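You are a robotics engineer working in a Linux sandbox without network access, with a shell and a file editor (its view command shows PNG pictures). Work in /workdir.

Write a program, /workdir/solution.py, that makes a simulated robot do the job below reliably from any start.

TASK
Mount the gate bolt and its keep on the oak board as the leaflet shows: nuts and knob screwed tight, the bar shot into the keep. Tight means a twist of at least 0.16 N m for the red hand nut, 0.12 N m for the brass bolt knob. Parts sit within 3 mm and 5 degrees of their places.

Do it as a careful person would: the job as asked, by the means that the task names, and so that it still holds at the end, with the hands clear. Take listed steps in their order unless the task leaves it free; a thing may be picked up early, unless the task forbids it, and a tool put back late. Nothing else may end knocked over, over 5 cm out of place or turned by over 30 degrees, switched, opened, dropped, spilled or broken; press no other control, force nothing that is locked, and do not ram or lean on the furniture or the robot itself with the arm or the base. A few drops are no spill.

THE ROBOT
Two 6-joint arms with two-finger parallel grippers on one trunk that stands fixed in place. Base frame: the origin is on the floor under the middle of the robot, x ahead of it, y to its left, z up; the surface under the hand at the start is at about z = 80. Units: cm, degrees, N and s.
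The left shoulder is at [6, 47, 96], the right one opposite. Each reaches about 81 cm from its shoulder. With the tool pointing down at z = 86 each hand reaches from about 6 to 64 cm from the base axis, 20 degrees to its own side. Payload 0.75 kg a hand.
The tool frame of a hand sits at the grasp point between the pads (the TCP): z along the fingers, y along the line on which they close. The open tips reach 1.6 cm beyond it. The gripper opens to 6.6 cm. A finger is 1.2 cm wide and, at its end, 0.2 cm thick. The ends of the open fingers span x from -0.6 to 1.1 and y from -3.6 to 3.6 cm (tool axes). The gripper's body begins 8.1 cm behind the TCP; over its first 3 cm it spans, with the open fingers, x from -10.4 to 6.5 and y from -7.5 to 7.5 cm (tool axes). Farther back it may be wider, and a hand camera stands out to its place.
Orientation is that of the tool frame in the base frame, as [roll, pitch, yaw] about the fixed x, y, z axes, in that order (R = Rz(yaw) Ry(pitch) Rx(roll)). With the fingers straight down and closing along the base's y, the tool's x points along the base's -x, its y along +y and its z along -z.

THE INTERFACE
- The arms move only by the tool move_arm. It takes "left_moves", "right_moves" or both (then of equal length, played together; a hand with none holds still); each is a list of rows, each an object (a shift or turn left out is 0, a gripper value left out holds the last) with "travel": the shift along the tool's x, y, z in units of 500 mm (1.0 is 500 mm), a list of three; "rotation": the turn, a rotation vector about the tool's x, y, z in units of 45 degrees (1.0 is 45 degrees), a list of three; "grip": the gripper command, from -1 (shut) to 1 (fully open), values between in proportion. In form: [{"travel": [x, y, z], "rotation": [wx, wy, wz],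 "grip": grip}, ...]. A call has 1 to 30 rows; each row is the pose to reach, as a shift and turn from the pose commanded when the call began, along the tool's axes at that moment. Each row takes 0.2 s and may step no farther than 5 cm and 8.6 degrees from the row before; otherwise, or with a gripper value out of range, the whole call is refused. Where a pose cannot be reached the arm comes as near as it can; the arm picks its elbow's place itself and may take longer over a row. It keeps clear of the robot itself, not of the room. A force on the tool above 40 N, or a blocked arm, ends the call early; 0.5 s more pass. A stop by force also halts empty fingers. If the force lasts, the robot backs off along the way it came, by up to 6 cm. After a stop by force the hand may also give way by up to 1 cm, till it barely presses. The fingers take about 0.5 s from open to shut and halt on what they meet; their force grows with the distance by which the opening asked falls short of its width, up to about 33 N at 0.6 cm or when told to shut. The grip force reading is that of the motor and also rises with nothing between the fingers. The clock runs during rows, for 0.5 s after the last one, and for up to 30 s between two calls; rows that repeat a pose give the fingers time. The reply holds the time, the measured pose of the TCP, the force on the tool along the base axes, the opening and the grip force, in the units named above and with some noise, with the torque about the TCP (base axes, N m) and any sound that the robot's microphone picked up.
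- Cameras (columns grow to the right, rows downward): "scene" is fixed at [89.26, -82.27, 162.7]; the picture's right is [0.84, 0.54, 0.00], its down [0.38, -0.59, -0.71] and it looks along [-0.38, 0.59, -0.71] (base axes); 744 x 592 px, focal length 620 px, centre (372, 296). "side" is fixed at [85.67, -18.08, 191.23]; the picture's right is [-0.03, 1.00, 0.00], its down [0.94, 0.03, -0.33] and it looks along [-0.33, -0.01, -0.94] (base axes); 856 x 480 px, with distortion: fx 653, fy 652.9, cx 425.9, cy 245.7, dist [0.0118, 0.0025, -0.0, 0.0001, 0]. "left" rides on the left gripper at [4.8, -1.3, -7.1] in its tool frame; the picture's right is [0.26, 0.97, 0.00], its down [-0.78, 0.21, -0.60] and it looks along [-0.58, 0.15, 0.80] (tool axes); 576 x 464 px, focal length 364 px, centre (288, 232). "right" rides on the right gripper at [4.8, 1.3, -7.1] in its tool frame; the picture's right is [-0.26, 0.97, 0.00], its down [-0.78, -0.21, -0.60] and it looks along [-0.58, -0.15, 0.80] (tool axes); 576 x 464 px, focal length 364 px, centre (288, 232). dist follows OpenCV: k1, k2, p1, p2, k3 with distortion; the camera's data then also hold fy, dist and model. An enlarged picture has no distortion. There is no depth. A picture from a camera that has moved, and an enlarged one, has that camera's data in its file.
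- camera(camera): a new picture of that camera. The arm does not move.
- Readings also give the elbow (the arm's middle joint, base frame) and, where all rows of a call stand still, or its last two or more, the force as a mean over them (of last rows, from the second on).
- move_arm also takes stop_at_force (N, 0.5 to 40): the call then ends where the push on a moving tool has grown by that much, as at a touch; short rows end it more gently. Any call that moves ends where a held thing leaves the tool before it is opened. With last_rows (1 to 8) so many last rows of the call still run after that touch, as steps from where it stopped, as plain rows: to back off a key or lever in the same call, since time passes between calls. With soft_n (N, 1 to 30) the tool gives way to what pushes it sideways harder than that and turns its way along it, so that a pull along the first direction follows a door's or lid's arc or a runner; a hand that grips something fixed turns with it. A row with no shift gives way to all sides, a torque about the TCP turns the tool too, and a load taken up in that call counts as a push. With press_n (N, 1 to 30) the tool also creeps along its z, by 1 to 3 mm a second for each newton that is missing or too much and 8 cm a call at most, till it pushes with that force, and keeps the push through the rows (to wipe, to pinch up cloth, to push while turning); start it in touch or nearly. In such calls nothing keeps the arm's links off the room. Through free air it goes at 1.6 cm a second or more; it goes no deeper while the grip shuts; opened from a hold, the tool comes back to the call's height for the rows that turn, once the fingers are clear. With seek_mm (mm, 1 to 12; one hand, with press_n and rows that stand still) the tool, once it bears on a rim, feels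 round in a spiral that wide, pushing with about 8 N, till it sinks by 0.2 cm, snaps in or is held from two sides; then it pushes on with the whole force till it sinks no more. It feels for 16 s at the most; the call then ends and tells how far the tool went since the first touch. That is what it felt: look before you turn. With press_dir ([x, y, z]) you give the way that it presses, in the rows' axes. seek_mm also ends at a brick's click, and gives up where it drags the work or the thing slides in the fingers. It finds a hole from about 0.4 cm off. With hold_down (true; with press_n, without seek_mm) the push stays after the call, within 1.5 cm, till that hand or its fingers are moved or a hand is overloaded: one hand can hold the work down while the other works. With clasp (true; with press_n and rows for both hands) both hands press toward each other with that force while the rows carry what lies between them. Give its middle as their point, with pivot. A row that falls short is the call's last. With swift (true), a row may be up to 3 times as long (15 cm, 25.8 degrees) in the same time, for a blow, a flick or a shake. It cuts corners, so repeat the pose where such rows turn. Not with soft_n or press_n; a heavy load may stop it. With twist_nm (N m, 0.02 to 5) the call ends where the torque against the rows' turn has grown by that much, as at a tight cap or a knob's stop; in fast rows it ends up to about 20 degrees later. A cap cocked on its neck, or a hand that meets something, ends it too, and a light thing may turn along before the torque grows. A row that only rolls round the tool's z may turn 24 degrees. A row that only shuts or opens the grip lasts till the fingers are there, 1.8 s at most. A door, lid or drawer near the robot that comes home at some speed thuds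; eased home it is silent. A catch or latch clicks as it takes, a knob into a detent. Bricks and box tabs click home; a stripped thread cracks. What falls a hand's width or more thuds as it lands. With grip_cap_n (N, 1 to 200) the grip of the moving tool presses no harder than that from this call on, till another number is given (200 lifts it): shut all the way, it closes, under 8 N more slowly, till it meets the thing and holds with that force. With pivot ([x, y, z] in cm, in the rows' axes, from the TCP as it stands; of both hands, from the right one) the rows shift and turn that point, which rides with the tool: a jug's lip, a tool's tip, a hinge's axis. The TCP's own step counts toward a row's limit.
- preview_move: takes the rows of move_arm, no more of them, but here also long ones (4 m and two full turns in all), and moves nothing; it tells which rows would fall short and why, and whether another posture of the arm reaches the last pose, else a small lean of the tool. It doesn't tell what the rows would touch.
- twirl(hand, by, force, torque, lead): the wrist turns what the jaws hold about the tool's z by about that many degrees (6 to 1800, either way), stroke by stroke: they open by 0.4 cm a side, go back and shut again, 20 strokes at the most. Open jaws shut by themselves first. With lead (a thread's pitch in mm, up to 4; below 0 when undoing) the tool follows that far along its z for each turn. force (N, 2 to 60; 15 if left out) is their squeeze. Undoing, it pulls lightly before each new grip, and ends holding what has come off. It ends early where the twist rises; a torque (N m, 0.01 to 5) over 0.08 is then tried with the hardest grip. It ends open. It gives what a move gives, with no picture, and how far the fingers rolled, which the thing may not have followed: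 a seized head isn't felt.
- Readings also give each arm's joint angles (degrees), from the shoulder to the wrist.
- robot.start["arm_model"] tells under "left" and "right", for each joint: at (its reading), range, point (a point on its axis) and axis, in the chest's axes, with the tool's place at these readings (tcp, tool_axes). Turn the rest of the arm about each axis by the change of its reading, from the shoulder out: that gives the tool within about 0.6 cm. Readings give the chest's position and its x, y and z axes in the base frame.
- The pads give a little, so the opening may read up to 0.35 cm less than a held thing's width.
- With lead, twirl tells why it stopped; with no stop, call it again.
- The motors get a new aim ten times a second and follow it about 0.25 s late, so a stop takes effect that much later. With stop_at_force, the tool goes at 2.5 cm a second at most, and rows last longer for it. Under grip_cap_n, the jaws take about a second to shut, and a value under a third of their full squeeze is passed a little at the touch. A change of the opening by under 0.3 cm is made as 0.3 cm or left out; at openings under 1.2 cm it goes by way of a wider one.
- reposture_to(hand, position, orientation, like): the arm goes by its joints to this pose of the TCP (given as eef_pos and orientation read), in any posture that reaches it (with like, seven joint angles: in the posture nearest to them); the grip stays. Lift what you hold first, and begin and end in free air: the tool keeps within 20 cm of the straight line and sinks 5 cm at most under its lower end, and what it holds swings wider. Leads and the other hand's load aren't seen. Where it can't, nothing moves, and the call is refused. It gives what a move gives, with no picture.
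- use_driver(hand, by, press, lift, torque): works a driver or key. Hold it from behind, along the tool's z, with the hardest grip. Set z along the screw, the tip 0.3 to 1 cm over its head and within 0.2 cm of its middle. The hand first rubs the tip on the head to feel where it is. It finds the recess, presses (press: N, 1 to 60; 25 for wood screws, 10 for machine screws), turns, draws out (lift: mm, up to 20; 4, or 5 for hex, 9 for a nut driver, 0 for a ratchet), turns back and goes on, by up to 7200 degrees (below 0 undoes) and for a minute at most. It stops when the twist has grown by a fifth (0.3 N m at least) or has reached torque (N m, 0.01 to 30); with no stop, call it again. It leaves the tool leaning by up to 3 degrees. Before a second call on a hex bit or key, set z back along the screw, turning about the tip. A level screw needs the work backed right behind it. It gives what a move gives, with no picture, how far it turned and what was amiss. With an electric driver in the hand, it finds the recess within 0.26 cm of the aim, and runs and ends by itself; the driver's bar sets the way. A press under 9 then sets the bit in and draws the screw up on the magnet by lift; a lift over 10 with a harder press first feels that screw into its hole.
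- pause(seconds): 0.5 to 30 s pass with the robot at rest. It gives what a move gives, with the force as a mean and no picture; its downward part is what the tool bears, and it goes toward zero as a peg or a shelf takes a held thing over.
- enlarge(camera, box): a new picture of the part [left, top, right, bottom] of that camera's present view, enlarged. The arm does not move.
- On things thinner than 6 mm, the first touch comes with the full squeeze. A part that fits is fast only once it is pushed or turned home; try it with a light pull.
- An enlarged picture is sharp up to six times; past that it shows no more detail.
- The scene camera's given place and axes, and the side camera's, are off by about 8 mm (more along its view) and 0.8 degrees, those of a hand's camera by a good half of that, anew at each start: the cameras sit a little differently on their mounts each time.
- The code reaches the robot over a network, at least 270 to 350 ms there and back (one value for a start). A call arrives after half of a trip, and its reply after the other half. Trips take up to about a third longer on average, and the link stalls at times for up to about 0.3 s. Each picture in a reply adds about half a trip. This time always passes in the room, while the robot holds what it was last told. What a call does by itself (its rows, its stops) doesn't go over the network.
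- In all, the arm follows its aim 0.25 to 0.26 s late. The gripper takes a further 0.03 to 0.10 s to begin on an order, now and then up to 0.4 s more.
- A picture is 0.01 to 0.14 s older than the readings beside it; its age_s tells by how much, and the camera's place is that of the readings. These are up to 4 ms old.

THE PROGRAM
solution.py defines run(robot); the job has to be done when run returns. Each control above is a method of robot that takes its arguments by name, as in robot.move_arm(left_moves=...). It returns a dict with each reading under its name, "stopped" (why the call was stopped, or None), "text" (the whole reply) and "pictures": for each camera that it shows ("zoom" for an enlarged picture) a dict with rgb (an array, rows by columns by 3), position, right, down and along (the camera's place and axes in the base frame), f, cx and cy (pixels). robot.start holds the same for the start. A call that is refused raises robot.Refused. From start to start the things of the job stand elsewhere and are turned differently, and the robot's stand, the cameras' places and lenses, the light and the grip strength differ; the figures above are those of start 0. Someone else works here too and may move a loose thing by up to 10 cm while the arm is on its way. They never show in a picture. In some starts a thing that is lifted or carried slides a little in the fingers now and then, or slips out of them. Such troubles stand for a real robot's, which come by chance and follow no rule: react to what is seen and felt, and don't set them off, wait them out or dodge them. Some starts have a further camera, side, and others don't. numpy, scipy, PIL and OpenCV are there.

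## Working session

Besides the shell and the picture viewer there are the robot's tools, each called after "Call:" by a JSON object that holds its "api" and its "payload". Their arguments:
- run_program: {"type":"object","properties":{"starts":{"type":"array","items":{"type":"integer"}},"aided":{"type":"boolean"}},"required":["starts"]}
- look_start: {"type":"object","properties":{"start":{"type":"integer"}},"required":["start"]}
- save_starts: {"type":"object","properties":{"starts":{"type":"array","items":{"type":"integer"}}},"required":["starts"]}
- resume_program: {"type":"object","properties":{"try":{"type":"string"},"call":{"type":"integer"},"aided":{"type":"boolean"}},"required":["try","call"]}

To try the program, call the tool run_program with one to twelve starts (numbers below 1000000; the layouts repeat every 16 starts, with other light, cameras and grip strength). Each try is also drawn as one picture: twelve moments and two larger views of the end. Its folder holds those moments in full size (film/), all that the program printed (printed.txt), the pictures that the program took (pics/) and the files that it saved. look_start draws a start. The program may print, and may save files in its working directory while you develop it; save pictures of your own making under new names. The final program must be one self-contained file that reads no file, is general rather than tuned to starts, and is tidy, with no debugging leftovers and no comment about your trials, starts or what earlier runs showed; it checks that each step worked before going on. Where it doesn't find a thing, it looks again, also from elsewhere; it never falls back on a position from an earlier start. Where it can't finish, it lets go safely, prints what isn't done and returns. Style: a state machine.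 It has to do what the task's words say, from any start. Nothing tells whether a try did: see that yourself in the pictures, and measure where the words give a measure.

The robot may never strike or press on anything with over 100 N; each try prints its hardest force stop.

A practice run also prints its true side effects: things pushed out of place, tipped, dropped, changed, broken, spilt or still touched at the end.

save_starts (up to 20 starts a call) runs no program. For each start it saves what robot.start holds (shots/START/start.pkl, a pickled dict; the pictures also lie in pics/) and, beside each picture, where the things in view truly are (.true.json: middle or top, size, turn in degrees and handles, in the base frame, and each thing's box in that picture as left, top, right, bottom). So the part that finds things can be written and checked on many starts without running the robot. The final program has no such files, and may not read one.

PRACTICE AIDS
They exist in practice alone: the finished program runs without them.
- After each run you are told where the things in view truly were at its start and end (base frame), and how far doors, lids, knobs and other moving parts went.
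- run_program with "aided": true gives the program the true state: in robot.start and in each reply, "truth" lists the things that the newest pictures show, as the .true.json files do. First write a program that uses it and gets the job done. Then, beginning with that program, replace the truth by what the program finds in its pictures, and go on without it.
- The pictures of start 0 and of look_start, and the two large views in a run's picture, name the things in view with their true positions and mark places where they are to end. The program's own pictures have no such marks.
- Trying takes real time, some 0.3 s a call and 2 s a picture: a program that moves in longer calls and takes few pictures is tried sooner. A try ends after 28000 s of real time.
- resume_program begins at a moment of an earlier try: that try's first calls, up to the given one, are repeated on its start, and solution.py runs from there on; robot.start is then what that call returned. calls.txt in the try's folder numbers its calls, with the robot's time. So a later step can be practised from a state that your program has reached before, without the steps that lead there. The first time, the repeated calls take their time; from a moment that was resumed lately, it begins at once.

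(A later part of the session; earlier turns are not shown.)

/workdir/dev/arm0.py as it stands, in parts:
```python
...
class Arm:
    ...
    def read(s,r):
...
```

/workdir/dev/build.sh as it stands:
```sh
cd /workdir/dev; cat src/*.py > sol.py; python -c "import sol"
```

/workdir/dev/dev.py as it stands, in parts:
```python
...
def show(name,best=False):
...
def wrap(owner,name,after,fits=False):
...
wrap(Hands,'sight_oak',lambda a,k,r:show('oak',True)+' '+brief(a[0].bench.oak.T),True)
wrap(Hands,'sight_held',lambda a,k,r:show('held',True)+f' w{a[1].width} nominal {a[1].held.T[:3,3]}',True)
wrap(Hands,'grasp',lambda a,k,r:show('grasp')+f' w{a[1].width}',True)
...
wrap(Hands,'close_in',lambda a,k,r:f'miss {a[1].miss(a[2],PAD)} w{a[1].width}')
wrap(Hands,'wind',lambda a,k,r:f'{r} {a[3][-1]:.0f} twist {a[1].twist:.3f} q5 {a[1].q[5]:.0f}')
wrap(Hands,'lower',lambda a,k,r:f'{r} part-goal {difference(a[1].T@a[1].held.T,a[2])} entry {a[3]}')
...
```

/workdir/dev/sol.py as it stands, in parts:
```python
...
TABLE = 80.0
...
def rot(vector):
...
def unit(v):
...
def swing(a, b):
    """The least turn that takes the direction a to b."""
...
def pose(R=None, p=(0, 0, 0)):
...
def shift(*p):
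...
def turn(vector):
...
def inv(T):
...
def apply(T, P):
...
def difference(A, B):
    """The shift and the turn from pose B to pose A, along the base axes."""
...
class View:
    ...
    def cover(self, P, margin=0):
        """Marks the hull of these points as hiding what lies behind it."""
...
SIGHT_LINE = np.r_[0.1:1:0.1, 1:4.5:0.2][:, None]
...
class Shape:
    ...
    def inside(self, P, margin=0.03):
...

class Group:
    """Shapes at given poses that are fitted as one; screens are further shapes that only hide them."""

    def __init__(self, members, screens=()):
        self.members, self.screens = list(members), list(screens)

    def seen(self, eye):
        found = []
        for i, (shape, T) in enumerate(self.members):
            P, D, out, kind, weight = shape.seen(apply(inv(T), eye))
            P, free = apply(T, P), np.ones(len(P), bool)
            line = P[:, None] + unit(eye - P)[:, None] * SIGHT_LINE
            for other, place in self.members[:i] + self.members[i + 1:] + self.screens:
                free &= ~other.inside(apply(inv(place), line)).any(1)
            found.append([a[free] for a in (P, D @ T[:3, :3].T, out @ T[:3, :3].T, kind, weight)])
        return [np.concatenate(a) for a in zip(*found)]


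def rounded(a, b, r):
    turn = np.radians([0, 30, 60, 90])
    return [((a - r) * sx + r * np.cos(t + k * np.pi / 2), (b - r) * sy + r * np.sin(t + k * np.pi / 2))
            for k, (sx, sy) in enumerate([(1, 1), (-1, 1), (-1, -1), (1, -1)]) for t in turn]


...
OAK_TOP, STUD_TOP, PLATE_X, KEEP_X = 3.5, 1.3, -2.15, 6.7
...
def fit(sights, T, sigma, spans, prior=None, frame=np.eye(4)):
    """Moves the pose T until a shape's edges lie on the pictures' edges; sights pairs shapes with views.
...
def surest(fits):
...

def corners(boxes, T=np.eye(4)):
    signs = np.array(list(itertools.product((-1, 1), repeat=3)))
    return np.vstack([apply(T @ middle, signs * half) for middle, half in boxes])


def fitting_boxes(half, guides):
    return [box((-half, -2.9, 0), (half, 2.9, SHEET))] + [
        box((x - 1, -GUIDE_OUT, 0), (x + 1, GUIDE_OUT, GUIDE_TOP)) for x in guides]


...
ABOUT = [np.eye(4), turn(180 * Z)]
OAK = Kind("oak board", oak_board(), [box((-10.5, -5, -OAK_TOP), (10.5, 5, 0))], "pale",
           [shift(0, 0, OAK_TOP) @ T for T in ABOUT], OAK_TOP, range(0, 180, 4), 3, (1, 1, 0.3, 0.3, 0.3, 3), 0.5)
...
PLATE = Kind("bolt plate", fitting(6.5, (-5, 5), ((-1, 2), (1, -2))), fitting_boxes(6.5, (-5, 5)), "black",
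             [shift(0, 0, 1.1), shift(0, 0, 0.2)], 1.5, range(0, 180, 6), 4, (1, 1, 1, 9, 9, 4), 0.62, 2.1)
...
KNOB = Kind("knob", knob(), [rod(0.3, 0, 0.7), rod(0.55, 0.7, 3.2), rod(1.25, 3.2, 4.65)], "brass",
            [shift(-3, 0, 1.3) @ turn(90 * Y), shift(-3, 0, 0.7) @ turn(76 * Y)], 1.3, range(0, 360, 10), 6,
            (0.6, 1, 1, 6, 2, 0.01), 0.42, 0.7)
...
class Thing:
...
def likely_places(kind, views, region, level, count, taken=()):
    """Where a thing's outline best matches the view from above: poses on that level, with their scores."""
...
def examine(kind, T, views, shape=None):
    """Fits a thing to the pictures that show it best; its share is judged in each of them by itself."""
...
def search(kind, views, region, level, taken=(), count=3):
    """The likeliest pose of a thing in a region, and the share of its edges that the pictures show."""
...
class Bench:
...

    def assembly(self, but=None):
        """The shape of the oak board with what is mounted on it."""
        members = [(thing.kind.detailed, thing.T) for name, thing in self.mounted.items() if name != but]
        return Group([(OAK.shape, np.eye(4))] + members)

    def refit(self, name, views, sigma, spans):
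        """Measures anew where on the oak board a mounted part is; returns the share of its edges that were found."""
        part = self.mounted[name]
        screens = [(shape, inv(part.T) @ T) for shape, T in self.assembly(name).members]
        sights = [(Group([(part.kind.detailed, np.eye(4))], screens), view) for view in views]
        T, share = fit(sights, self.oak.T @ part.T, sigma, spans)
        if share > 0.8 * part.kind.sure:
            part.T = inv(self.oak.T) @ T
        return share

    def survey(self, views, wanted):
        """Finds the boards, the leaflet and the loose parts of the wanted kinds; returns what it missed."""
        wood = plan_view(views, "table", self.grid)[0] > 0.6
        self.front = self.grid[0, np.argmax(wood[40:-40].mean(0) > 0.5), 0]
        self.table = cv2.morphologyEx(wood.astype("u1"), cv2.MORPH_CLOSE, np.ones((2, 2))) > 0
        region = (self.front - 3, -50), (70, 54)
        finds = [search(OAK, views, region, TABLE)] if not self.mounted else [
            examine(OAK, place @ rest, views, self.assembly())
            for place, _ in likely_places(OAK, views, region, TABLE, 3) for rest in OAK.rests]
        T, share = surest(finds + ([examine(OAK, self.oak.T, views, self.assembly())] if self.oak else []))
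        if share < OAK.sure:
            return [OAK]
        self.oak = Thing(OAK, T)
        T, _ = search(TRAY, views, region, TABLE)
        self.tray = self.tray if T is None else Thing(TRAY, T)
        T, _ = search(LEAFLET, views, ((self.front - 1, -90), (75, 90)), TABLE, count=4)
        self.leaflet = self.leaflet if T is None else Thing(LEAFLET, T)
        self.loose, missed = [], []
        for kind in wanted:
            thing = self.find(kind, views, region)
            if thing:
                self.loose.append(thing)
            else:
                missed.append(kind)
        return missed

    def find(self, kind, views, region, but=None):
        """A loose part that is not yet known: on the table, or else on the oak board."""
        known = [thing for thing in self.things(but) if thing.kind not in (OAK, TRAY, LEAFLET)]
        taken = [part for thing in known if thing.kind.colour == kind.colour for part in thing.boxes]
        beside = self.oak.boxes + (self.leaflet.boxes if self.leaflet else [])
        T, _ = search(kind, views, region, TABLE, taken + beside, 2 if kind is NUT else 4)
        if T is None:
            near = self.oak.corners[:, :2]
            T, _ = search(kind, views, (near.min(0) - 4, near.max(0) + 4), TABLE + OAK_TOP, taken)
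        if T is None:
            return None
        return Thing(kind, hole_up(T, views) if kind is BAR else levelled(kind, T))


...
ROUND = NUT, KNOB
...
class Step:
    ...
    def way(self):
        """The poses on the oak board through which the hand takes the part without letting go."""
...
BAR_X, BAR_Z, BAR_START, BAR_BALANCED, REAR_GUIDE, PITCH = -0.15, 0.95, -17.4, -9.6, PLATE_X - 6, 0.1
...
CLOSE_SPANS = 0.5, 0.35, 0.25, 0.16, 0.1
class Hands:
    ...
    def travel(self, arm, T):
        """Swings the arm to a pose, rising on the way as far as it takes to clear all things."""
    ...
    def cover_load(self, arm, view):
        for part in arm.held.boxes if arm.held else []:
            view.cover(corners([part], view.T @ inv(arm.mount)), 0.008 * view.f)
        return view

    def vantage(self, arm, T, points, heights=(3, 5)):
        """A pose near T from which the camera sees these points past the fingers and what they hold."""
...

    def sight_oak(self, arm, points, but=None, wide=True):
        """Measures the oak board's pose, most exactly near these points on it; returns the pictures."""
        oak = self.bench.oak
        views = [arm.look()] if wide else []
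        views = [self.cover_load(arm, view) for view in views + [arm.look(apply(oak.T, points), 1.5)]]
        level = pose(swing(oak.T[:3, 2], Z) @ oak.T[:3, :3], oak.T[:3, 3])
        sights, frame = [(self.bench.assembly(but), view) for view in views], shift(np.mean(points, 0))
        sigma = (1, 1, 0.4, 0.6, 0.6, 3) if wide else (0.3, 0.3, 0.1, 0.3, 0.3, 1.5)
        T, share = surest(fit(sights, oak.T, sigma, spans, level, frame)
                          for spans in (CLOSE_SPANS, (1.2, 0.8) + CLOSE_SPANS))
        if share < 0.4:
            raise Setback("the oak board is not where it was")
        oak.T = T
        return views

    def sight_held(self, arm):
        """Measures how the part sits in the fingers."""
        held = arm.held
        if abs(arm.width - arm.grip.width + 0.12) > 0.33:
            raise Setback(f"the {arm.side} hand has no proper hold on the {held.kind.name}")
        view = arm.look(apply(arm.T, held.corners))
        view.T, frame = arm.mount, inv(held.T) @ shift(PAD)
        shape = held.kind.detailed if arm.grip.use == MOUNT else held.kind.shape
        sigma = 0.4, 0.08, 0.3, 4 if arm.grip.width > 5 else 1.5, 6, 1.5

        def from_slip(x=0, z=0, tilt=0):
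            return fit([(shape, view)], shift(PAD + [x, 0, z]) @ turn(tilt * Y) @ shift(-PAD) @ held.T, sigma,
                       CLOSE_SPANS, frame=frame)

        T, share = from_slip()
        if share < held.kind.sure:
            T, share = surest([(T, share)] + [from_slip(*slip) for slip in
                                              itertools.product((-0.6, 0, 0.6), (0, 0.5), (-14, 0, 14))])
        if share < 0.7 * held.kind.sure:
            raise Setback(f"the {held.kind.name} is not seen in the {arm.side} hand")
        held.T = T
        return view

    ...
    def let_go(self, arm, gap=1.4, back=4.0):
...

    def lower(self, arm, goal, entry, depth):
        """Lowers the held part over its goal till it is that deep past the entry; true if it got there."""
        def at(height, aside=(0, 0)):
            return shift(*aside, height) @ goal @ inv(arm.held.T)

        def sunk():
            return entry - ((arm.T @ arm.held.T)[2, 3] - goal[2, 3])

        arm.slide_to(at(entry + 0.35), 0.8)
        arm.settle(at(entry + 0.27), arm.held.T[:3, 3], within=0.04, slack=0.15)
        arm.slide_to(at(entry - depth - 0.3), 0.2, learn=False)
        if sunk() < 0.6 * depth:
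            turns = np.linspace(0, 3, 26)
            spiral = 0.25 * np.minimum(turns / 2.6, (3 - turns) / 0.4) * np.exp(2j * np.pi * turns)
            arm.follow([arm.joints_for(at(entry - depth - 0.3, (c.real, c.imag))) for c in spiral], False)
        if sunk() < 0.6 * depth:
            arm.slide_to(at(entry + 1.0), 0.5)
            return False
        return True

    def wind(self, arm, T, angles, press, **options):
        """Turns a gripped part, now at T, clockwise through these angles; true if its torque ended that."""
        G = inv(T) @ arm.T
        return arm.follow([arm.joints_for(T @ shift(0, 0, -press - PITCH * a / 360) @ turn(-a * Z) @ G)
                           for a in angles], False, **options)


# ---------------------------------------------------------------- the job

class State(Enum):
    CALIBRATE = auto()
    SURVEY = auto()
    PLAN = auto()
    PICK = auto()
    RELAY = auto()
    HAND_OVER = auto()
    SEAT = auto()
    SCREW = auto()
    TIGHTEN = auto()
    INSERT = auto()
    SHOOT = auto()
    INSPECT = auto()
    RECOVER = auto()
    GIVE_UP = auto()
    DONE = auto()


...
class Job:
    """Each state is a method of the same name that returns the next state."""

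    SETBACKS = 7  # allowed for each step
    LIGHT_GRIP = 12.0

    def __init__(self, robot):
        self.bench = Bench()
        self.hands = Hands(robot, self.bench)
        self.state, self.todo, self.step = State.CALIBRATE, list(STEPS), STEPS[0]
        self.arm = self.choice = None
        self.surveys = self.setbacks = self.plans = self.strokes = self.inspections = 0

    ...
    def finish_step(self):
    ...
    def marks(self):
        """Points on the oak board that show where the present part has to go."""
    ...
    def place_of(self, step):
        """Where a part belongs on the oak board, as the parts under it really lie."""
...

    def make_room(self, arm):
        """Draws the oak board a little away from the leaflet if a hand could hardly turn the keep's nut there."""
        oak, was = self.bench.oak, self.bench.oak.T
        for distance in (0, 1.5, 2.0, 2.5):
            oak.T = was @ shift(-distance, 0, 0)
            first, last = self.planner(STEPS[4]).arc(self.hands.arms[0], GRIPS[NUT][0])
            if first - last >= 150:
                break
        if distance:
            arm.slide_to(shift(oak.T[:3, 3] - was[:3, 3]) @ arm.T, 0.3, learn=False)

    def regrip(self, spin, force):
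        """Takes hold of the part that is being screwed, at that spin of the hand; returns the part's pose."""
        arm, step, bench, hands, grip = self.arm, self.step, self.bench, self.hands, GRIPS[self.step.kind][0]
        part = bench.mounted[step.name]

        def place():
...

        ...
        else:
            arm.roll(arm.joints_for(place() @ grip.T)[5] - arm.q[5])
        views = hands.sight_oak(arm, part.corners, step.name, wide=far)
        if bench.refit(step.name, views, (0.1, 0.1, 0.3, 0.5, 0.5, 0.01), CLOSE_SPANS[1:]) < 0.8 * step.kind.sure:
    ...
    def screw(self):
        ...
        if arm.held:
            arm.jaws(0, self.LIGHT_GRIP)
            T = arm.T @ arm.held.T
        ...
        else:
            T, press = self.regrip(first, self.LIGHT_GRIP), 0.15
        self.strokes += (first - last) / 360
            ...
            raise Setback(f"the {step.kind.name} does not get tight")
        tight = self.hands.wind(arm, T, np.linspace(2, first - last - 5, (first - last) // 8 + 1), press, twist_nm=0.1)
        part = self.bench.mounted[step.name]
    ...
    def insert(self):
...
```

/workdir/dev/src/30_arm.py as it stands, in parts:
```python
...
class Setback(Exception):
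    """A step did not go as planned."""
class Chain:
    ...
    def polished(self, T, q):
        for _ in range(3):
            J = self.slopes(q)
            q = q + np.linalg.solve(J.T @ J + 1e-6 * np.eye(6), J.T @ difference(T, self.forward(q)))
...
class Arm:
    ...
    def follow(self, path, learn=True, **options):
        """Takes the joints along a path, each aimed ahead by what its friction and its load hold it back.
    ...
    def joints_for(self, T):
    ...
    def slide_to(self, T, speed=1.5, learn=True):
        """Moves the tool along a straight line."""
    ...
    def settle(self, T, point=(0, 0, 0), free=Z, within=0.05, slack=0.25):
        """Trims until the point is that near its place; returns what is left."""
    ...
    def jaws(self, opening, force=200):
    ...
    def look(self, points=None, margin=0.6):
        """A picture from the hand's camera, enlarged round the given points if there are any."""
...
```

View /tmp/a.png

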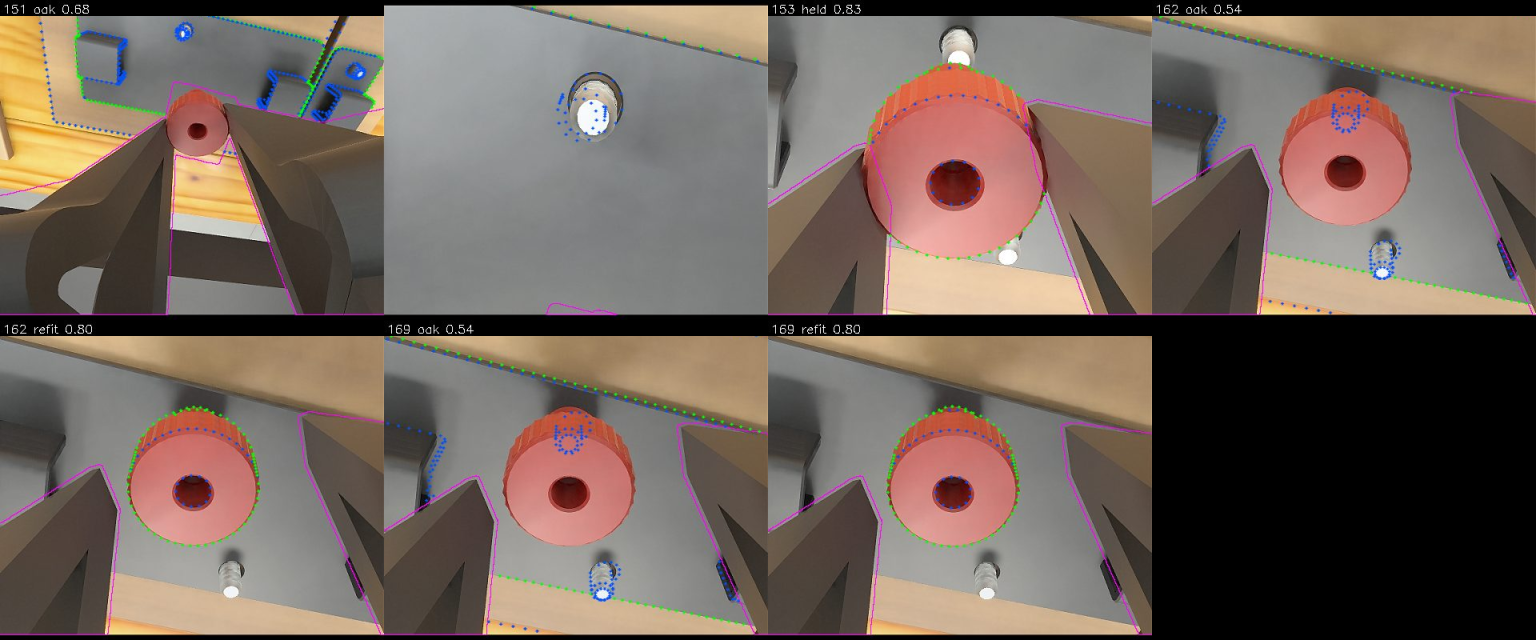

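```bash
cd /workdir; sed -n '/===== SEAT nut 1/,$p' runs/023_start39/trace.txt | grep -v "travel\|=====" | cut -c1-170 | head -42; grep "^19[2-5] \|^18[5-8] " runs/023_start39/moves.txt;  sed -n '/===== SEAT nut 1/,$p' runs/023_start37/trace.txt | grep -v "travel\|=====" | cut -c1-170 | head -18
```

```text
[137 262s] sight_oak share 0.67 d[ 0.06 -0.07  0.19] [ 0.07  0.19 -0.01] [35.58 -9.74 83.41] z[ 0.   -0.01  1.  ] yaw-89.9
[139 266s] sight_held share 0.82 d[ 0.   -0.02  0.06] [0.34 0.27 0.01] w2.29 nominal [ 0.16 -0.02  3.5 ]
[144 275s] settle 0.062 miss [-0.01 -0.06  0.17  0.13 -0.13 -0.12]
[146 283s] lower True part-goal [-0.02 -0.02  0.62  0.35 -0.03  0.07] entry 1.0
[149 295s] wind False 325 twist 0.073 q5 164
[152 301s] sight_oak share 0.61 d[-0.02 -0.01 -0.03] [ 0.64 -0.89  0.24] [35.57 -9.72 83.38] z[-0.01  0.01  1.  ] yaw-89.6
[152 301s] refit nut 1 share 0.79 d[0.05 0.04 0.01] [-0.94  0.03 -0.  ] [-3.1   2.04  0.92] z[0.   0.02 1.  ] yaw-0.0
[155 308s] close_in miss [-0.06 -0.02  0.16  0.1   0.05  0.14] w2.34
[157 320s] wind False 325 twist 0.027 q5 162
[160 326s] sight_oak share 0.61 d[-0.02 -0.01 -0.03] [ 0.02  0.11 -0.08] [35.56 -9.7  83.34] z[-0.01  0.    1.  ] yaw-89.7
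[160 326s] refit nut 1 share 0.80 d[-0.01 -0.01  0.01] [-0.22 -0.1   0.  ] [-3.11  2.03  0.83] z[-0.    0.02  1.  ] yaw0.0
[163 333s] close_in miss [-0.06  0.01  0.05 -0.24  0.1   0.16] w2.32
[165 346s] wind False 330 twist 0.018 q5 162
[168 352s] sight_oak share 0.61 d[0.01 0.03 0.01] [-0.18 -0.13  0.08] [35.58 -9.71 83.36] z[-0.01  0.01  1.  ] yaw-89.6
[168 352s] refit nut 1 share 0.80 d[-0.    0.    0.04] [ 0.04  0.13 -0.  ] [-3.12  2.03  0.78] z[0.   0.02 1.  ] yaw-0.0
[171 358s] close_in miss [ 0.    0.03  0.19  0.04 -0.03  0.14] w2.29
[173 370s] wind False 330 twist 0.042 q5 162
[176 377s] sight_oak share 0.61 d[-0.02  0.03  0.  ] [-0.05 -0.02  0.03] [35.61 -9.68 83.36] z[-0.01  0.01  1.  ] yaw-89.6
[176 377s] refit nut 1 share 0.80 d[ 0.   -0.01 -0.  ] [-0.05  0.01 -0.  ] [-3.11  2.03  0.68] z[0.   0.02 1.  ] yaw-0.0
[178 381s] close_in miss [-0.02 -0.   -0.18 -0.11  0.18 -0.02] w2.29
[180 394s] wind False 330 twist 0.093 q5 162
[183 400s] sight_oak share 0.59 d[ 0.03 -0.03 -0.02] [ 0.05  0.18 -0.06] [35.58 -9.71 83.34] z[-0.01  0.    1.  ] yaw-89.7
[183 400s] refit nut 1 share 0.80 d[-0.01  0.01  0.01] [ 0.   -0.06  0.  ] [-3.12  2.03  0.6 ] z[0.   0.02 1.  ] yaw-0.0
[186 407s] close_in miss [0.1  0.1  0.11 0.06 0.12 0.09] w2.29
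[188 417s] wind False 330 twist 0.064 q5 162
[191 423s] sight_oak share 0.61 d[-0.04  0.    0.  ] [-0.07 -0.09  0.04] [35.58 -9.68 83.35] z[-0.01  0.01  1.  ] yaw-89.6
[191 423s] refit nut 1 share 0.81 d[ 0.01 -0.    0.  ] [ 0.02 -0.18  0.  ] [-3.11  2.03  0.51] z[-0.    0.02  1.  ] yaw0.0
[193 428s] close_in miss [-0.05 -0.02  0.1   0.11  0.05  0.05] w2.29
[195 440s] STOP stopped in row 12 (right hand): the held thing left the tool; the commanded pose is now the measured one
[195 440s] wind FAIL 330 twist -0.013 q5 162
[195 440s] PRINT nut 1, screw: the right arm stopped in row 12 (right hand): the held thing left the tool; the commanded pose is now the measured one
[240 518s] measure_joints [361, 495] [array([ 1.24,  0.65, -1.12, -1.9 , -1.52,  1.63]), array([ 1.4 ,  0.21,  0.09, -4.87, -0.9 , -1.  ])]
[240 518s] survey missed [] oak [36.41 -8.1  83.4 ] z[ 0. -0.  1.] yaw-89.8 
      nut [47.99 30.62 79.88] z[0. 0. 1.] yaw-0.0 
      nut [44.04 23.92 79.9 ] z[0. 0. 1.] yaw-0.0 
      bar [25.53 36.38 81.57] z[ 0.95 -0.31  0.  ] yaw71.9 
      knob [21.28 -2.42 80.95] z[0.89 0.45 0.  ] yaw26.5
[245 552s] sight_oak share 0.64 d[0.07 0.03 0.11] [ 1.04 -0.01  0.14] [36.44 -8.18 83.52] z[-0.02 -0.    1.  ] yaw-89.6
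[245 552s] refit nut 1 share 0.83 d[-0.04  0.03 -0.07] [ 0.14 -0.14 -0.  ] [-3.15  2.06  0.44] z[-0.01  0.02  1.  ] yaw0.0
[249 560s] settle 0.084 miss [-0.08  0.01 -0.19  0.63 -0.43 -0.03]
[252 566s] close_in miss [-0.15 -0.15 -0.26 -0.27  0.11 -0.01] w2.29
[253 571s] STOP stopped in row 12 (right hand): the held thing left the tool; the commanded pose is now the measured one
185 404.5 r rows4 p[37.05, -7.96, 87.75] F[1.9, 2.4, 3.3] M[-0.22, 0.13, -0.01] w3.98 f0.1
186 406.9 r rows1 p[36.96, -7.96, 87.67] F[-1.5, -1.7, 0.4] M[0.04, 0.02, -0.01] w2.29 f9.7
187 413.7 r rows30 p[37.74, -7.78, 87.55] F[4.8, 6.0, -3.1] M[0.22, -0.27, 0.03] w2.29 f9.8
188 416.9 r rows12 p[37.14, -8.1, 87.51] F[8.1, 11.2, -0.6] M[-0.24, 0.27, 0.06] w2.29 f10.0
192 425.8 r rows4 p[37.05, -7.85, 87.59] F[-7.1, -9.9, 0.3] M[0.02, -0.13, -0.01] w3.98 f0.0
193 428.0 r rows1 p[37.12, -7.8, 87.59] F[-1.8, -3.9, 2.6] M[0.14, 0.03, 0.01] w2.29 f9.8
194 435.3 r rows30 p[37.74, -7.76, 87.53] F[1.6, 1.9, -3.8] M[0.12, -0.16, 0.07] w2.29 f10.5
195 440.4 r rows12 p[37.32, -8.13, 87.59] F[-3.3, -3.8, -2.0] M[0.22, -0.14, -0.01] w0.0 f3.6
[119 240s] sight_oak share 0.61 d[-0.07  0.08  0.21] [ 1.31 -0.28  0.13] [ 40.23 -30.29  83.68] z[-0.02  0.02  1.  ] yaw-89.8
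[121 244s] sight_held share 0.82 d[ 0.02 -0.    0.02] [ 0.31 -0.09  0.  ] w2.3 nominal [ 0.18 -0.03  3.85]
[126 253s] settle 0.048 miss [ 0.04 -0.03  0.18  0.14  0.23 -0.06]
[129 263s] lower False part-goal [-0.07 -0.12  1.99 -0.15 -0.24 -0.17] entry 1.0
[132 265s] sight_oak share 0.64 d[-0.02 -0.02 -0.02] [0.02 0.08 0.01] [ 40.21 -30.27  83.66] z[-0.02  0.01  1.  ] yaw-89.8
[134 269s] sight_held share 0.83 d[-0.15  0.12  0.07] [ 2.75  3.52 -0.05] w2.3 nominal [-0.02 -0.02  3.77]
[139 278s] settle 0.095 miss [-0.07 -0.06 -0.24 -0.11  0.23 -0.16]
[142 289s] lower False part-goal [-0.05 -0.12  1.83 -0.22 -0.09 -0.19] entry 1.0
[145 291s] sight_oak share 0.65 d[-0.01  0.01  0.02] [-0.81 -0.5  -0.11] [ 40.23 -30.26  83.68] z[-0.01  0.02  1.  ] yaw-89.9
[147 295s] sight_held share 0.88 d[-0.22  0.16  0.08] [ 3.85  5.24 -0.04] w2.3 nominal [-0.28  0.    3.67]
[152 304s] settle 0.004 miss [-0.   -0.   -0.19  0.09  0.33  0.22]
[155 315s] lower False part-goal [-0.05 -0.06  1.94 -0.24 -0.04  0.04] entry 1.0
[155 315s] PRINT nut 1, seat: the nut does not go on
[160 325s] sight_held share 0.86 d[-0.3   0.23  0.1 ] [5.41 6.51 0.07] w2.28 nominal [-0.63  0.02  3.49]
[205 407s] measure_joints [410, 640] [array([-0.05, -0.21,  0.48, -1.26,  0.43, -3.49]), array([-0.49, -0.58,  0.54,  2.86, -1.63,  1.31])]
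[205 407s] survey missed [] oak [ 39.9  -30.58  83.62] z[0.01 0.   1.  ] yaw-90.4 
      nut [42.18 -2.54 80.67] z[0. 0. 1.] yaw0.0 
      nut [49.22 -5.66 79.72] z[0. 0. 1.] yaw0.0 
```

```bash
cd /workdir; python dev/ov.py 023_start37 117 147; grep "^12[2-9] " runs/023_start37/moves.txt; grep -n "refit\|measure_j" runs/023_start37/trace.txt | head -4 | cut -c1-200
```

```text
122 246.0 r rows5 p[41.55, -26.46, 89.16] F[-0.2, -0.4, 2.5] M[0.06, -0.05, -0.02] w2.3 f27.3
123 247.7 r rows4 p[41.52, -26.57, 89.08] F[1.8, -0.3, 2.3] M[0.15, -0.04, -0.03] w2.3 f27.3
124 249.4 r rows4 p[41.48, -26.56, 88.96] F[-1.2, -0.4, 1.9] M[-0.08, 0.1, -0.02] w2.3 f27.2
125 251.1 r rows4 p[41.55, -26.53, 88.9] F[1.1, 0.6, 1.8] M[-0.11, 0.15, -0.01] w2.3 f26.9
126 252.8 r rows4 p[41.55, -26.53, 88.88] F[1.6, 0.9, 2.3] M[-0.07, 0.16, 0.03] w2.3 f27.4
127 255.1 r rows7 p[41.71, -26.46, 88.68] F[-3.0, -1.2, 12.1] M[-0.13, 0.26, -0.06] w2.3 f27.4
128 261.2 r rows26 p[41.8, -26.46, 88.66] F[10.1, 4.5, 1.3] M[-0.08, 0.11, -0.04] w2.3 f26.7
129 263.4 r rows6 p[41.52, -26.67, 89.77] F[-0.5, 0.2, -6.3] M[0.09, -0.21, 0.0] w2.3 f26.9
22:[48 78s] measure_joints [475, 697] [array([-0.32,  0.25, -0.44, -1.22,  0.73, -3.89]), array([-1.  , -0.56,  0.13,  2.81, -1.39,  0.94])]
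47:[74 156s] refit bolt plate share 0.83 d[ 0.21  0.06 -0.01] [ 0.93 -0.06  0.27] [-1.94  0.06 -0.01] z[-0.   -0.02  1.  ] yaw0.3
65:[102 212s] refit keep share 0.64 d[-0.04  0.04  0.1 ] [ 0.28 -1.42 -0.35] [6.66 0.04 0.1 ] z[-0.02 -0.    1.  ] yaw-0.4
118:[205 407s] measure_joints [410, 640] [array([-0.05, -0.21,  0.48, -1.26,  0.43, -3.49]), array([-0.49, -0.58,  0.54,  2.86, -1.63,  1.31])]
```

View /tmp/a.png

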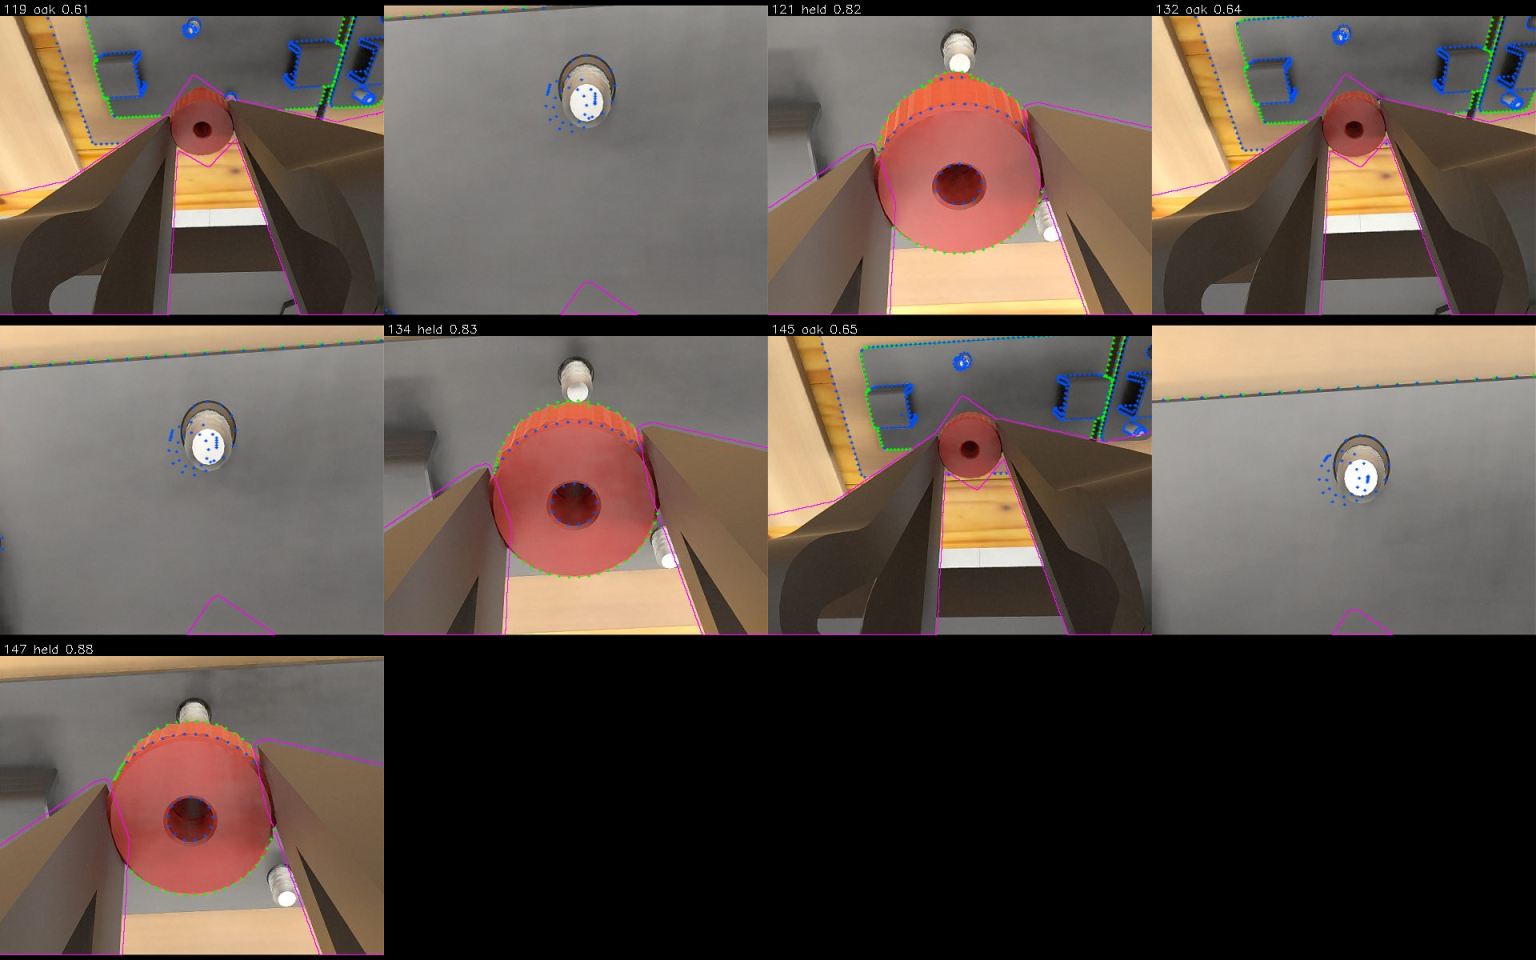

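```bash
cd /workdir; sed -n '/===== SEAT/,$p' runs/023_start33/trace.txt | grep -v "travel" | cut -c1-170 | head -16; python dev/ov.py 023_start33 72 96
```

```text
[80 161s] ===== SEAT bolt plate cpu 30
[83 165s] sight_oak share 0.62 d[ 0.09 -0.33 -0.04] [ 0.61 -0.78 -0.05] [ 34.47 -25.83  83.52] z[-0.01  0.01  1.  ] yaw-90.1
[85 169s] sight_held share 0.67 d[-0.01 -0.   -0.02] [ 0.2  -0.06  0.  ] w1.99 nominal [-4.15 -0.05  3.83]
[89 177s] settle 0.033 miss [-0.01 -0.03  0.1  -0.2   0.23  0.16]
[90 179s] lower True part-goal [ 0.1  -0.02  0.74  0.43 -0.06 -0.51] entry 1.3
[95 185s] sight_oak share 0.40 d[-0.28 -0.09 -0.05] [-0.18 -0.12  0.18] [ 34.47 -25.83  83.52] z[-0.01  0.01  1.  ] yaw-90.1
[95 185s] PRINT bolt plate, seat: the oak board is not where it was
[95 185s] ===== RECOVER bolt plate cpu 31
[99 192s] ===== SURVEY bolt plate cpu 31
[140 264s] measure_joints [336, 646] [array([-0.71, -0.14,  0.31,  0.71,  1.99, -1.87]), array([-0.41, -0.15,  0.43,  2.37, -0.25,  0.12])]
[140 264s] survey missed ['oak board'] oak [ 34.47 -25.83  83.52] z[-0.01  0.01  1.  ] yaw-90.1 
      keep [41.3  -9.35 80.05] z[ 0.41 -0.    0.91] yaw2.2 
      nut [29.66 -5.23 80.6 ] z[0. 0. 1.] yaw-0.0 
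      nut [32.41  4.31 80.71] z[ 0. -0.  1.] yaw-0.0 
      nut [20.4  -3.74 79.4 ] z[0. 0. 1.] yaw0.0 
      bar [26.99 12.33 82.4 ] z[-0.  0.  1.] yaw89.5 
```

View /tmp/a.png

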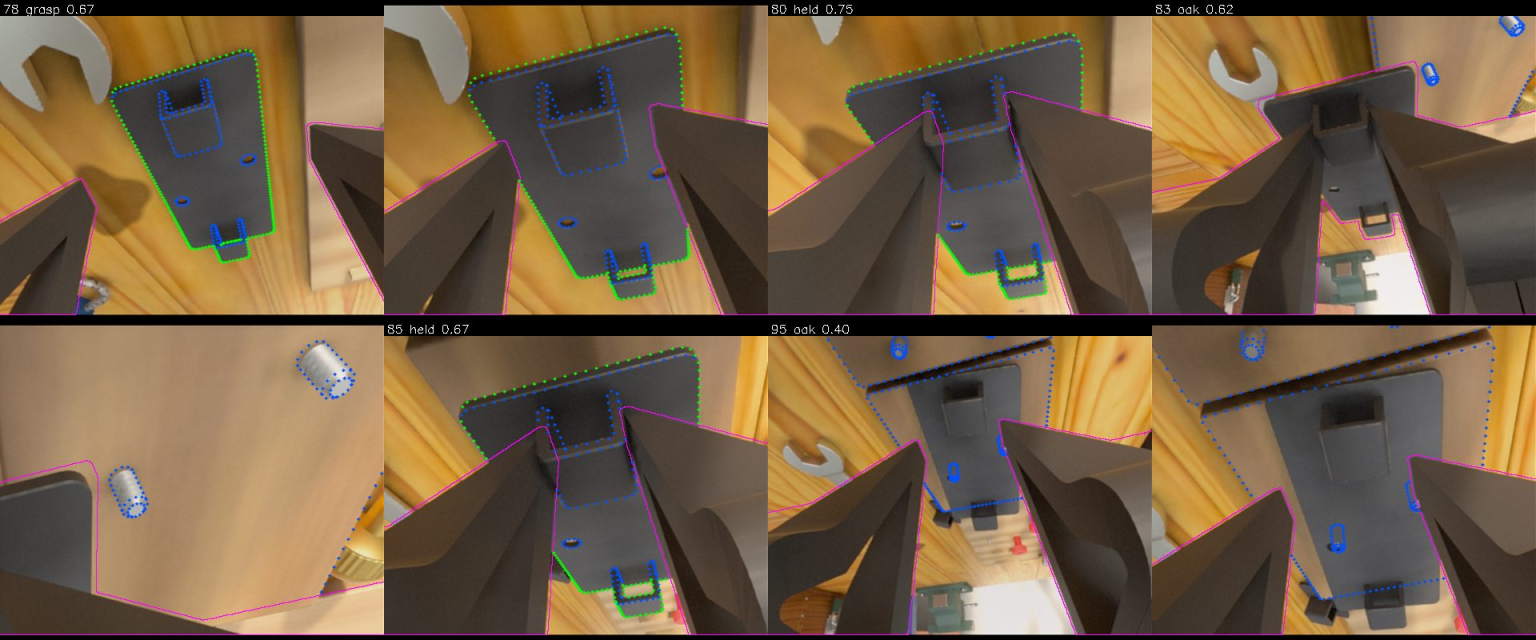

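```bash
cd /workdir; cat > dev/ed.py <<'E'
import glob
def _f(n):return glob.glob(f'/workdir/dev/src/{n}*')[0]
def sub(n,a,b):
    f=_f(n);s=open(f).read();assert s.count(a)==1,(f,s.count(a),a);open(f,'w').write(s.replace(a,b))
def block(n,start,end,new):
    f=_f(n);s=open(f).read();assert s.count(start)==1,(f,s.count(start),start);a=s.index(start);b=s.index(end,a+1) if end else len(s);open(f,'w').write(s[:a]+new+s[b:])
E
python - <<'E'
import sys;sys.path.insert(0,'dev')
from ed import *
block(20,'class Group:','def rounded','''class Group:
    """Shapes at given poses that are fitted as one. Screens are further shapes that only hide them;
    if marks are given, only the edges close to these points count."""

    def __init__(self, members, screens=(), marks=None):
        self.members, self.screens, self.marks = list(members), list(screens), marks

    def seen(self, eye):
        found = []
        for i, (shape, T) in enumerate(self.members):
            P, D, out, kind, weight = shape.seen(apply(inv(T), eye))
            P, free = apply(T, P), np.ones(len(P), bool)
            if self.marks is not None:
                free = np.linalg.norm(P[:, None] - self.marks, axis=2).min(1) < 0.9
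            line = P[:, None] + unit(eye - P)[:, None] * SIGHT_LINE
            for other, place in self.members[:i] + self.members[i + 1:] + self.screens:
                free &= ~other.inside(apply(inv(place), line)).any(1)
            found.append([a[free] for a in (P, D @ T[:3, :3].T, out @ T[:3, :3].T, kind, weight)])
        return [np.concatenate(a) for a in zip(*found)]


''')
block(50,'def corners(','def fitting_boxes','''BOX_CORNERS = np.array(list(itertools.product((-1, 1), repeat=3)))
ROD_CORNERS = np.array([rot(yaw * Z) @ [1.03, 0, z] for yaw in range(0, 360, 30) for z in (-1, 1)])


def corners(boxes, T=np.eye(4), signs=BOX_CORNERS):
    return np.vstack([apply(T @ middle, signs * half) for middle, half in boxes])


''')
block(50,'    def assembly(','    def refit','''    def assembly(self, but=None, marks=None):
        """The shape of the oak board with what is mounted on it; one part may be left in only to hide the rest."""
        parts = {name: (thing.kind.detailed, thing.T) for name, thing in self.mounted.items()}
        screens = [parts.pop(but)] if but in parts else []
        return Group([(OAK.shape, np.eye(4)), *parts.values()], screens, marks)

''')
block(50,'        finds = [search(OAK','        self.oak = Thing(OAK, T)','''        T = self.find_oak(views, region)
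        if T is None:
            return [OAK]
''')
sub(50,'''    def find(self, kind''','''    def find_oak(self, views, region):
        """The oak board's pose: by its own outline, by the plate on it, or where it was last seen."""
        poses = [place @ rest for place, _ in likely_places(OAK, views, region, TABLE, 3) for rest in OAK.rests]
        if PLATE.name in self.mounted:
            poses += [place @ spin @ shift(-PLATE_X, 0, 0) for spin in ABOUT
                      for place, _ in likely_places(PLATE, views, region, TABLE + OAK_TOP, 1)]
        finds = [examine(OAK, T, views, self.assembly()) for T in poses]
        if self.oak:
            T, share = examine(OAK, self.oak.T, views, self.assembly())
            finds.append((T, share + 0.12 * (np.linalg.norm(difference(T, self.oak.T)[:2]) < 1)))
        T, share = surest(finds)
        return T if share > OAK.sure else None

    def find(self, kind''')
sub(70,"view.cover(corners([part], view.T @ inv(arm.mount)), 0.008 * view.f)","""signs = ROD_CORNERS if arm.held.kind in ROUND else BOX_CORNERS
            view.cover(corners([part], view.T @ inv(arm.mount), signs), 0.008 * view.f)""")
block(70,'    def sight_oak','    def sight_held','''    def sight_oak(self, arm, points, but=None):
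        """Measures the oak board's pose, most exactly near these points on it; returns the pictures."""
        oak = self.bench.oak
        views = [self.cover_load(arm, view) for view in (arm.look(), arm.look(apply(oak.T, points), 1.5))]
        level = pose(swing(oak.T[:3, 2], Z) @ oak.T[:3, :3], oak.T[:3, 3])
        sights, frame = [(self.bench.assembly(but), view) for view in views], shift(np.mean(points, 0))
        T, share = surest(fit(sights, oak.T, (1, 1, 0.3, 0.6, 0.6, 3), spans, level, frame)
                          for spans in (CLOSE_SPANS, (1.2, 0.8) + CLOSE_SPANS))
        if share < 0.4:
            raise Setback("the oak board is not where it was")
        oak.T = T
        return views

    def sight_marks(self, views, marks, but=None):
        """Shifts the oak board's pose until what lies close to these marks is where the pictures show it."""
        oak, sights = self.bench.oak, [(self.bench.assembly(but, marks), view) for view in views]
        T, share = fit(sights, oak.T, (0.12, 0.12, 0.01, 0.01, 0.01, 0.8), CLOSE_SPANS[1:] + (0.07,),
                       frame=shift(np.mean(marks, 0)))
        if share > 0.4:
            oak.T = T

''')
block(70,'    def lower(',None,'''    def lower(self, arm, goal, entry, depth):
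        """Lowers the held part over its goal till it is that deep past the entry; true if it got there.
        If it bears on the rim, it feels round in a spiral."""
        def at(height, aside=0j):
            return shift(aside.real, aside.imag, height) @ goal @ inv(arm.held.T)

        def sunk():
            self.sight_held(arm)
            return (arm.T @ arm.held.T)[2, 3] - goal[2, 3] < entry - 0.6 * depth

        arm.slide_to(at(entry + 0.35), 0.8)
        arm.settle(at(entry + 0.27), arm.held.T[:3, 3], within=0.04, slack=0.15)
        arm.slide_to(at(entry - depth - 0.25), 0.2, learn=False)
        if sunk():
            return True
        turns = np.linspace(0, 3, 27)
        spiral = 0.28 * np.minimum(turns / 2.5, (3 - turns) / 0.5) * np.exp(2j * np.pi * turns)
        heights = entry - np.interp(turns, (0, 2.5, 3), (0.2, 0.35, depth + 0.25))
        arm.follow([arm.joints_for(at(*step)) for step in zip(heights, spiral)], False)
        if sunk():
            return True
        arm.slide_to(at(entry + 1.0), 0.5)
        return False

    def wind(self, arm, T, degrees, press):
        """Turns a gripped part, now at T, clockwise by that much; true if it met its seat on the way."""
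        G, angles = inv(T) @ arm.T, np.linspace(2, degrees, int(degrees / 8) + 2)
        for leg in np.array_split(angles, len(angles) // 31 + 1):
            path = [arm.joints_for(T @ shift(0, 0, -press - PITCH * a / 360) @ turn(-a * Z) @ G) for a in leg]
            if arm.follow(path, False, twist_nm=0.07) or arm.twist > 0.13:
                return True
        return False
''')
block(80,'        for _ in range(3):\n            T = bench.oak.T @ self.place_of','    def make_room','''        for _ in range(4):
            T = bench.oak.T @ self.place_of(step) @ spin @ inv(arm.held.T)
            hands.travel(arm, hands.vantage(arm, T, apply(bench.oak.T, self.marks())))
            views = hands.sight_oak(arm, self.marks())
            if step.kind is KNOB:
                bench.refit("bar", views, (0.3, 0.05, 0.01, 0.01, 0.01, 0.2), CLOSE_SPANS)
            hands.sight_marks(views, self.marks())
            arm.slide_to(bench.oak.T @ self.place_of(step) @ shift(0, 0, step.entry + 1.1) @ spin @ inv(arm.held.T))
            hands.sight_held(arm)
            hands.sight_marks([hands.cover_load(arm, arm.look(apply(bench.oak.T, self.marks())))], self.marks())
            goal = bench.oak.T @ self.place_of(step) @ spin
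            if hands.lower(arm, goal, step.entry, step.entry - step.thread if step.thread else 0.5):
                break
        else:
            raise Setback(f"the {step.kind.name} does not go on")
        if step.thread:
            bench.mounted[step.name] = Thing(step.kind, self.place_of(step) @ shift(0, 0, step.thread))
            return State.SCREW
        arm.slide_to(shift(0, 0, -0.15) @ goal @ inv(arm.held.T), 0.3, learn=False)
        if step.kind is PLATE:
            self.make_room(arm)
        hands.let_go(arm, 1.0)
        return State.CHECK

    def check(self):
        """Looks whether the plate or the keep lies flat on its studs."""
        step, bench = self.step, self.bench
        part = bench.mounted[step.name] = Thing(step.kind, step.place)
        try:
            views = self.hands.sight_oak(self.arm, part.corners, step.name)
            self.hands.sight_marks(views, self.marks(), step.name)
            share = bench.refit(step.name, views, (0.3, 0.3, 0.5, 3, 3, 2), CLOSE_SPANS)
        finally:
            del bench.mounted[step.name]
        off = difference(part.T, step.place)
        if share < 0.8 * step.kind.sure or np.linalg.norm(off[:3]) > 0.45 or np.linalg.norm(off[3:]) > 5:
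            raise Setback(f"the {step.kind.name} does not lie in its place")
        bench.mounted[step.name] = Thing(step.kind, step.place)
        return self.finish_step()

''')
sub(80,"    SCREW = auto()","    CHECK = auto()\n    SCREW = auto()")
sub(80,"LIGHT_GRIP = 12.0","RUNNING_GRIP = 22.0")
sub(80,"arm.jaws(0, self.LIGHT_GRIP)","arm.jaws(0, self.RUNNING_GRIP)")
sub(80,"self.regrip(first, self.LIGHT_GRIP)","self.regrip(first, self.RUNNING_GRIP)")
sub(80,"part.corners, step.name, wide=far)","part.corners, step.name)")
sub(80,"np.linspace(2, first - last - 5, (first - last) // 8 + 1), press, twist_nm=0.1)","first - last - 5, press)")
s=open('dev/dev.py').read()
s=s.replace("{a[3][-1]:.0f}","{a[3]:.0f}").replace("wrap(Hands,'sight_held'","wrap(Hands,'sight_marks',lambda a,k,r:show('marks'),True)\nwrap(Hands,'sight_held'")
open('dev/dev.py','w').write(s)
E
bash dev/build.sh
```

```text
Traceback (most recent call last):
  File "<stdin>", line 25, in <module>
  File "/workdir/dev/ed.py", line 6, in block
    f=_f(n);s=open(f).read();assert s.count(start)==1,(f,s.count(start),start);a=s.index(start);b=s.index(end,a+1) if end else len(s);open(f,'w').write(s[:a]+new+s[b:])
                                    ^^^^^^^^^^^^^^^^^
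AssertionError: ('/workdir/dev/src/50_find.py', 2, 'def corners(')
```

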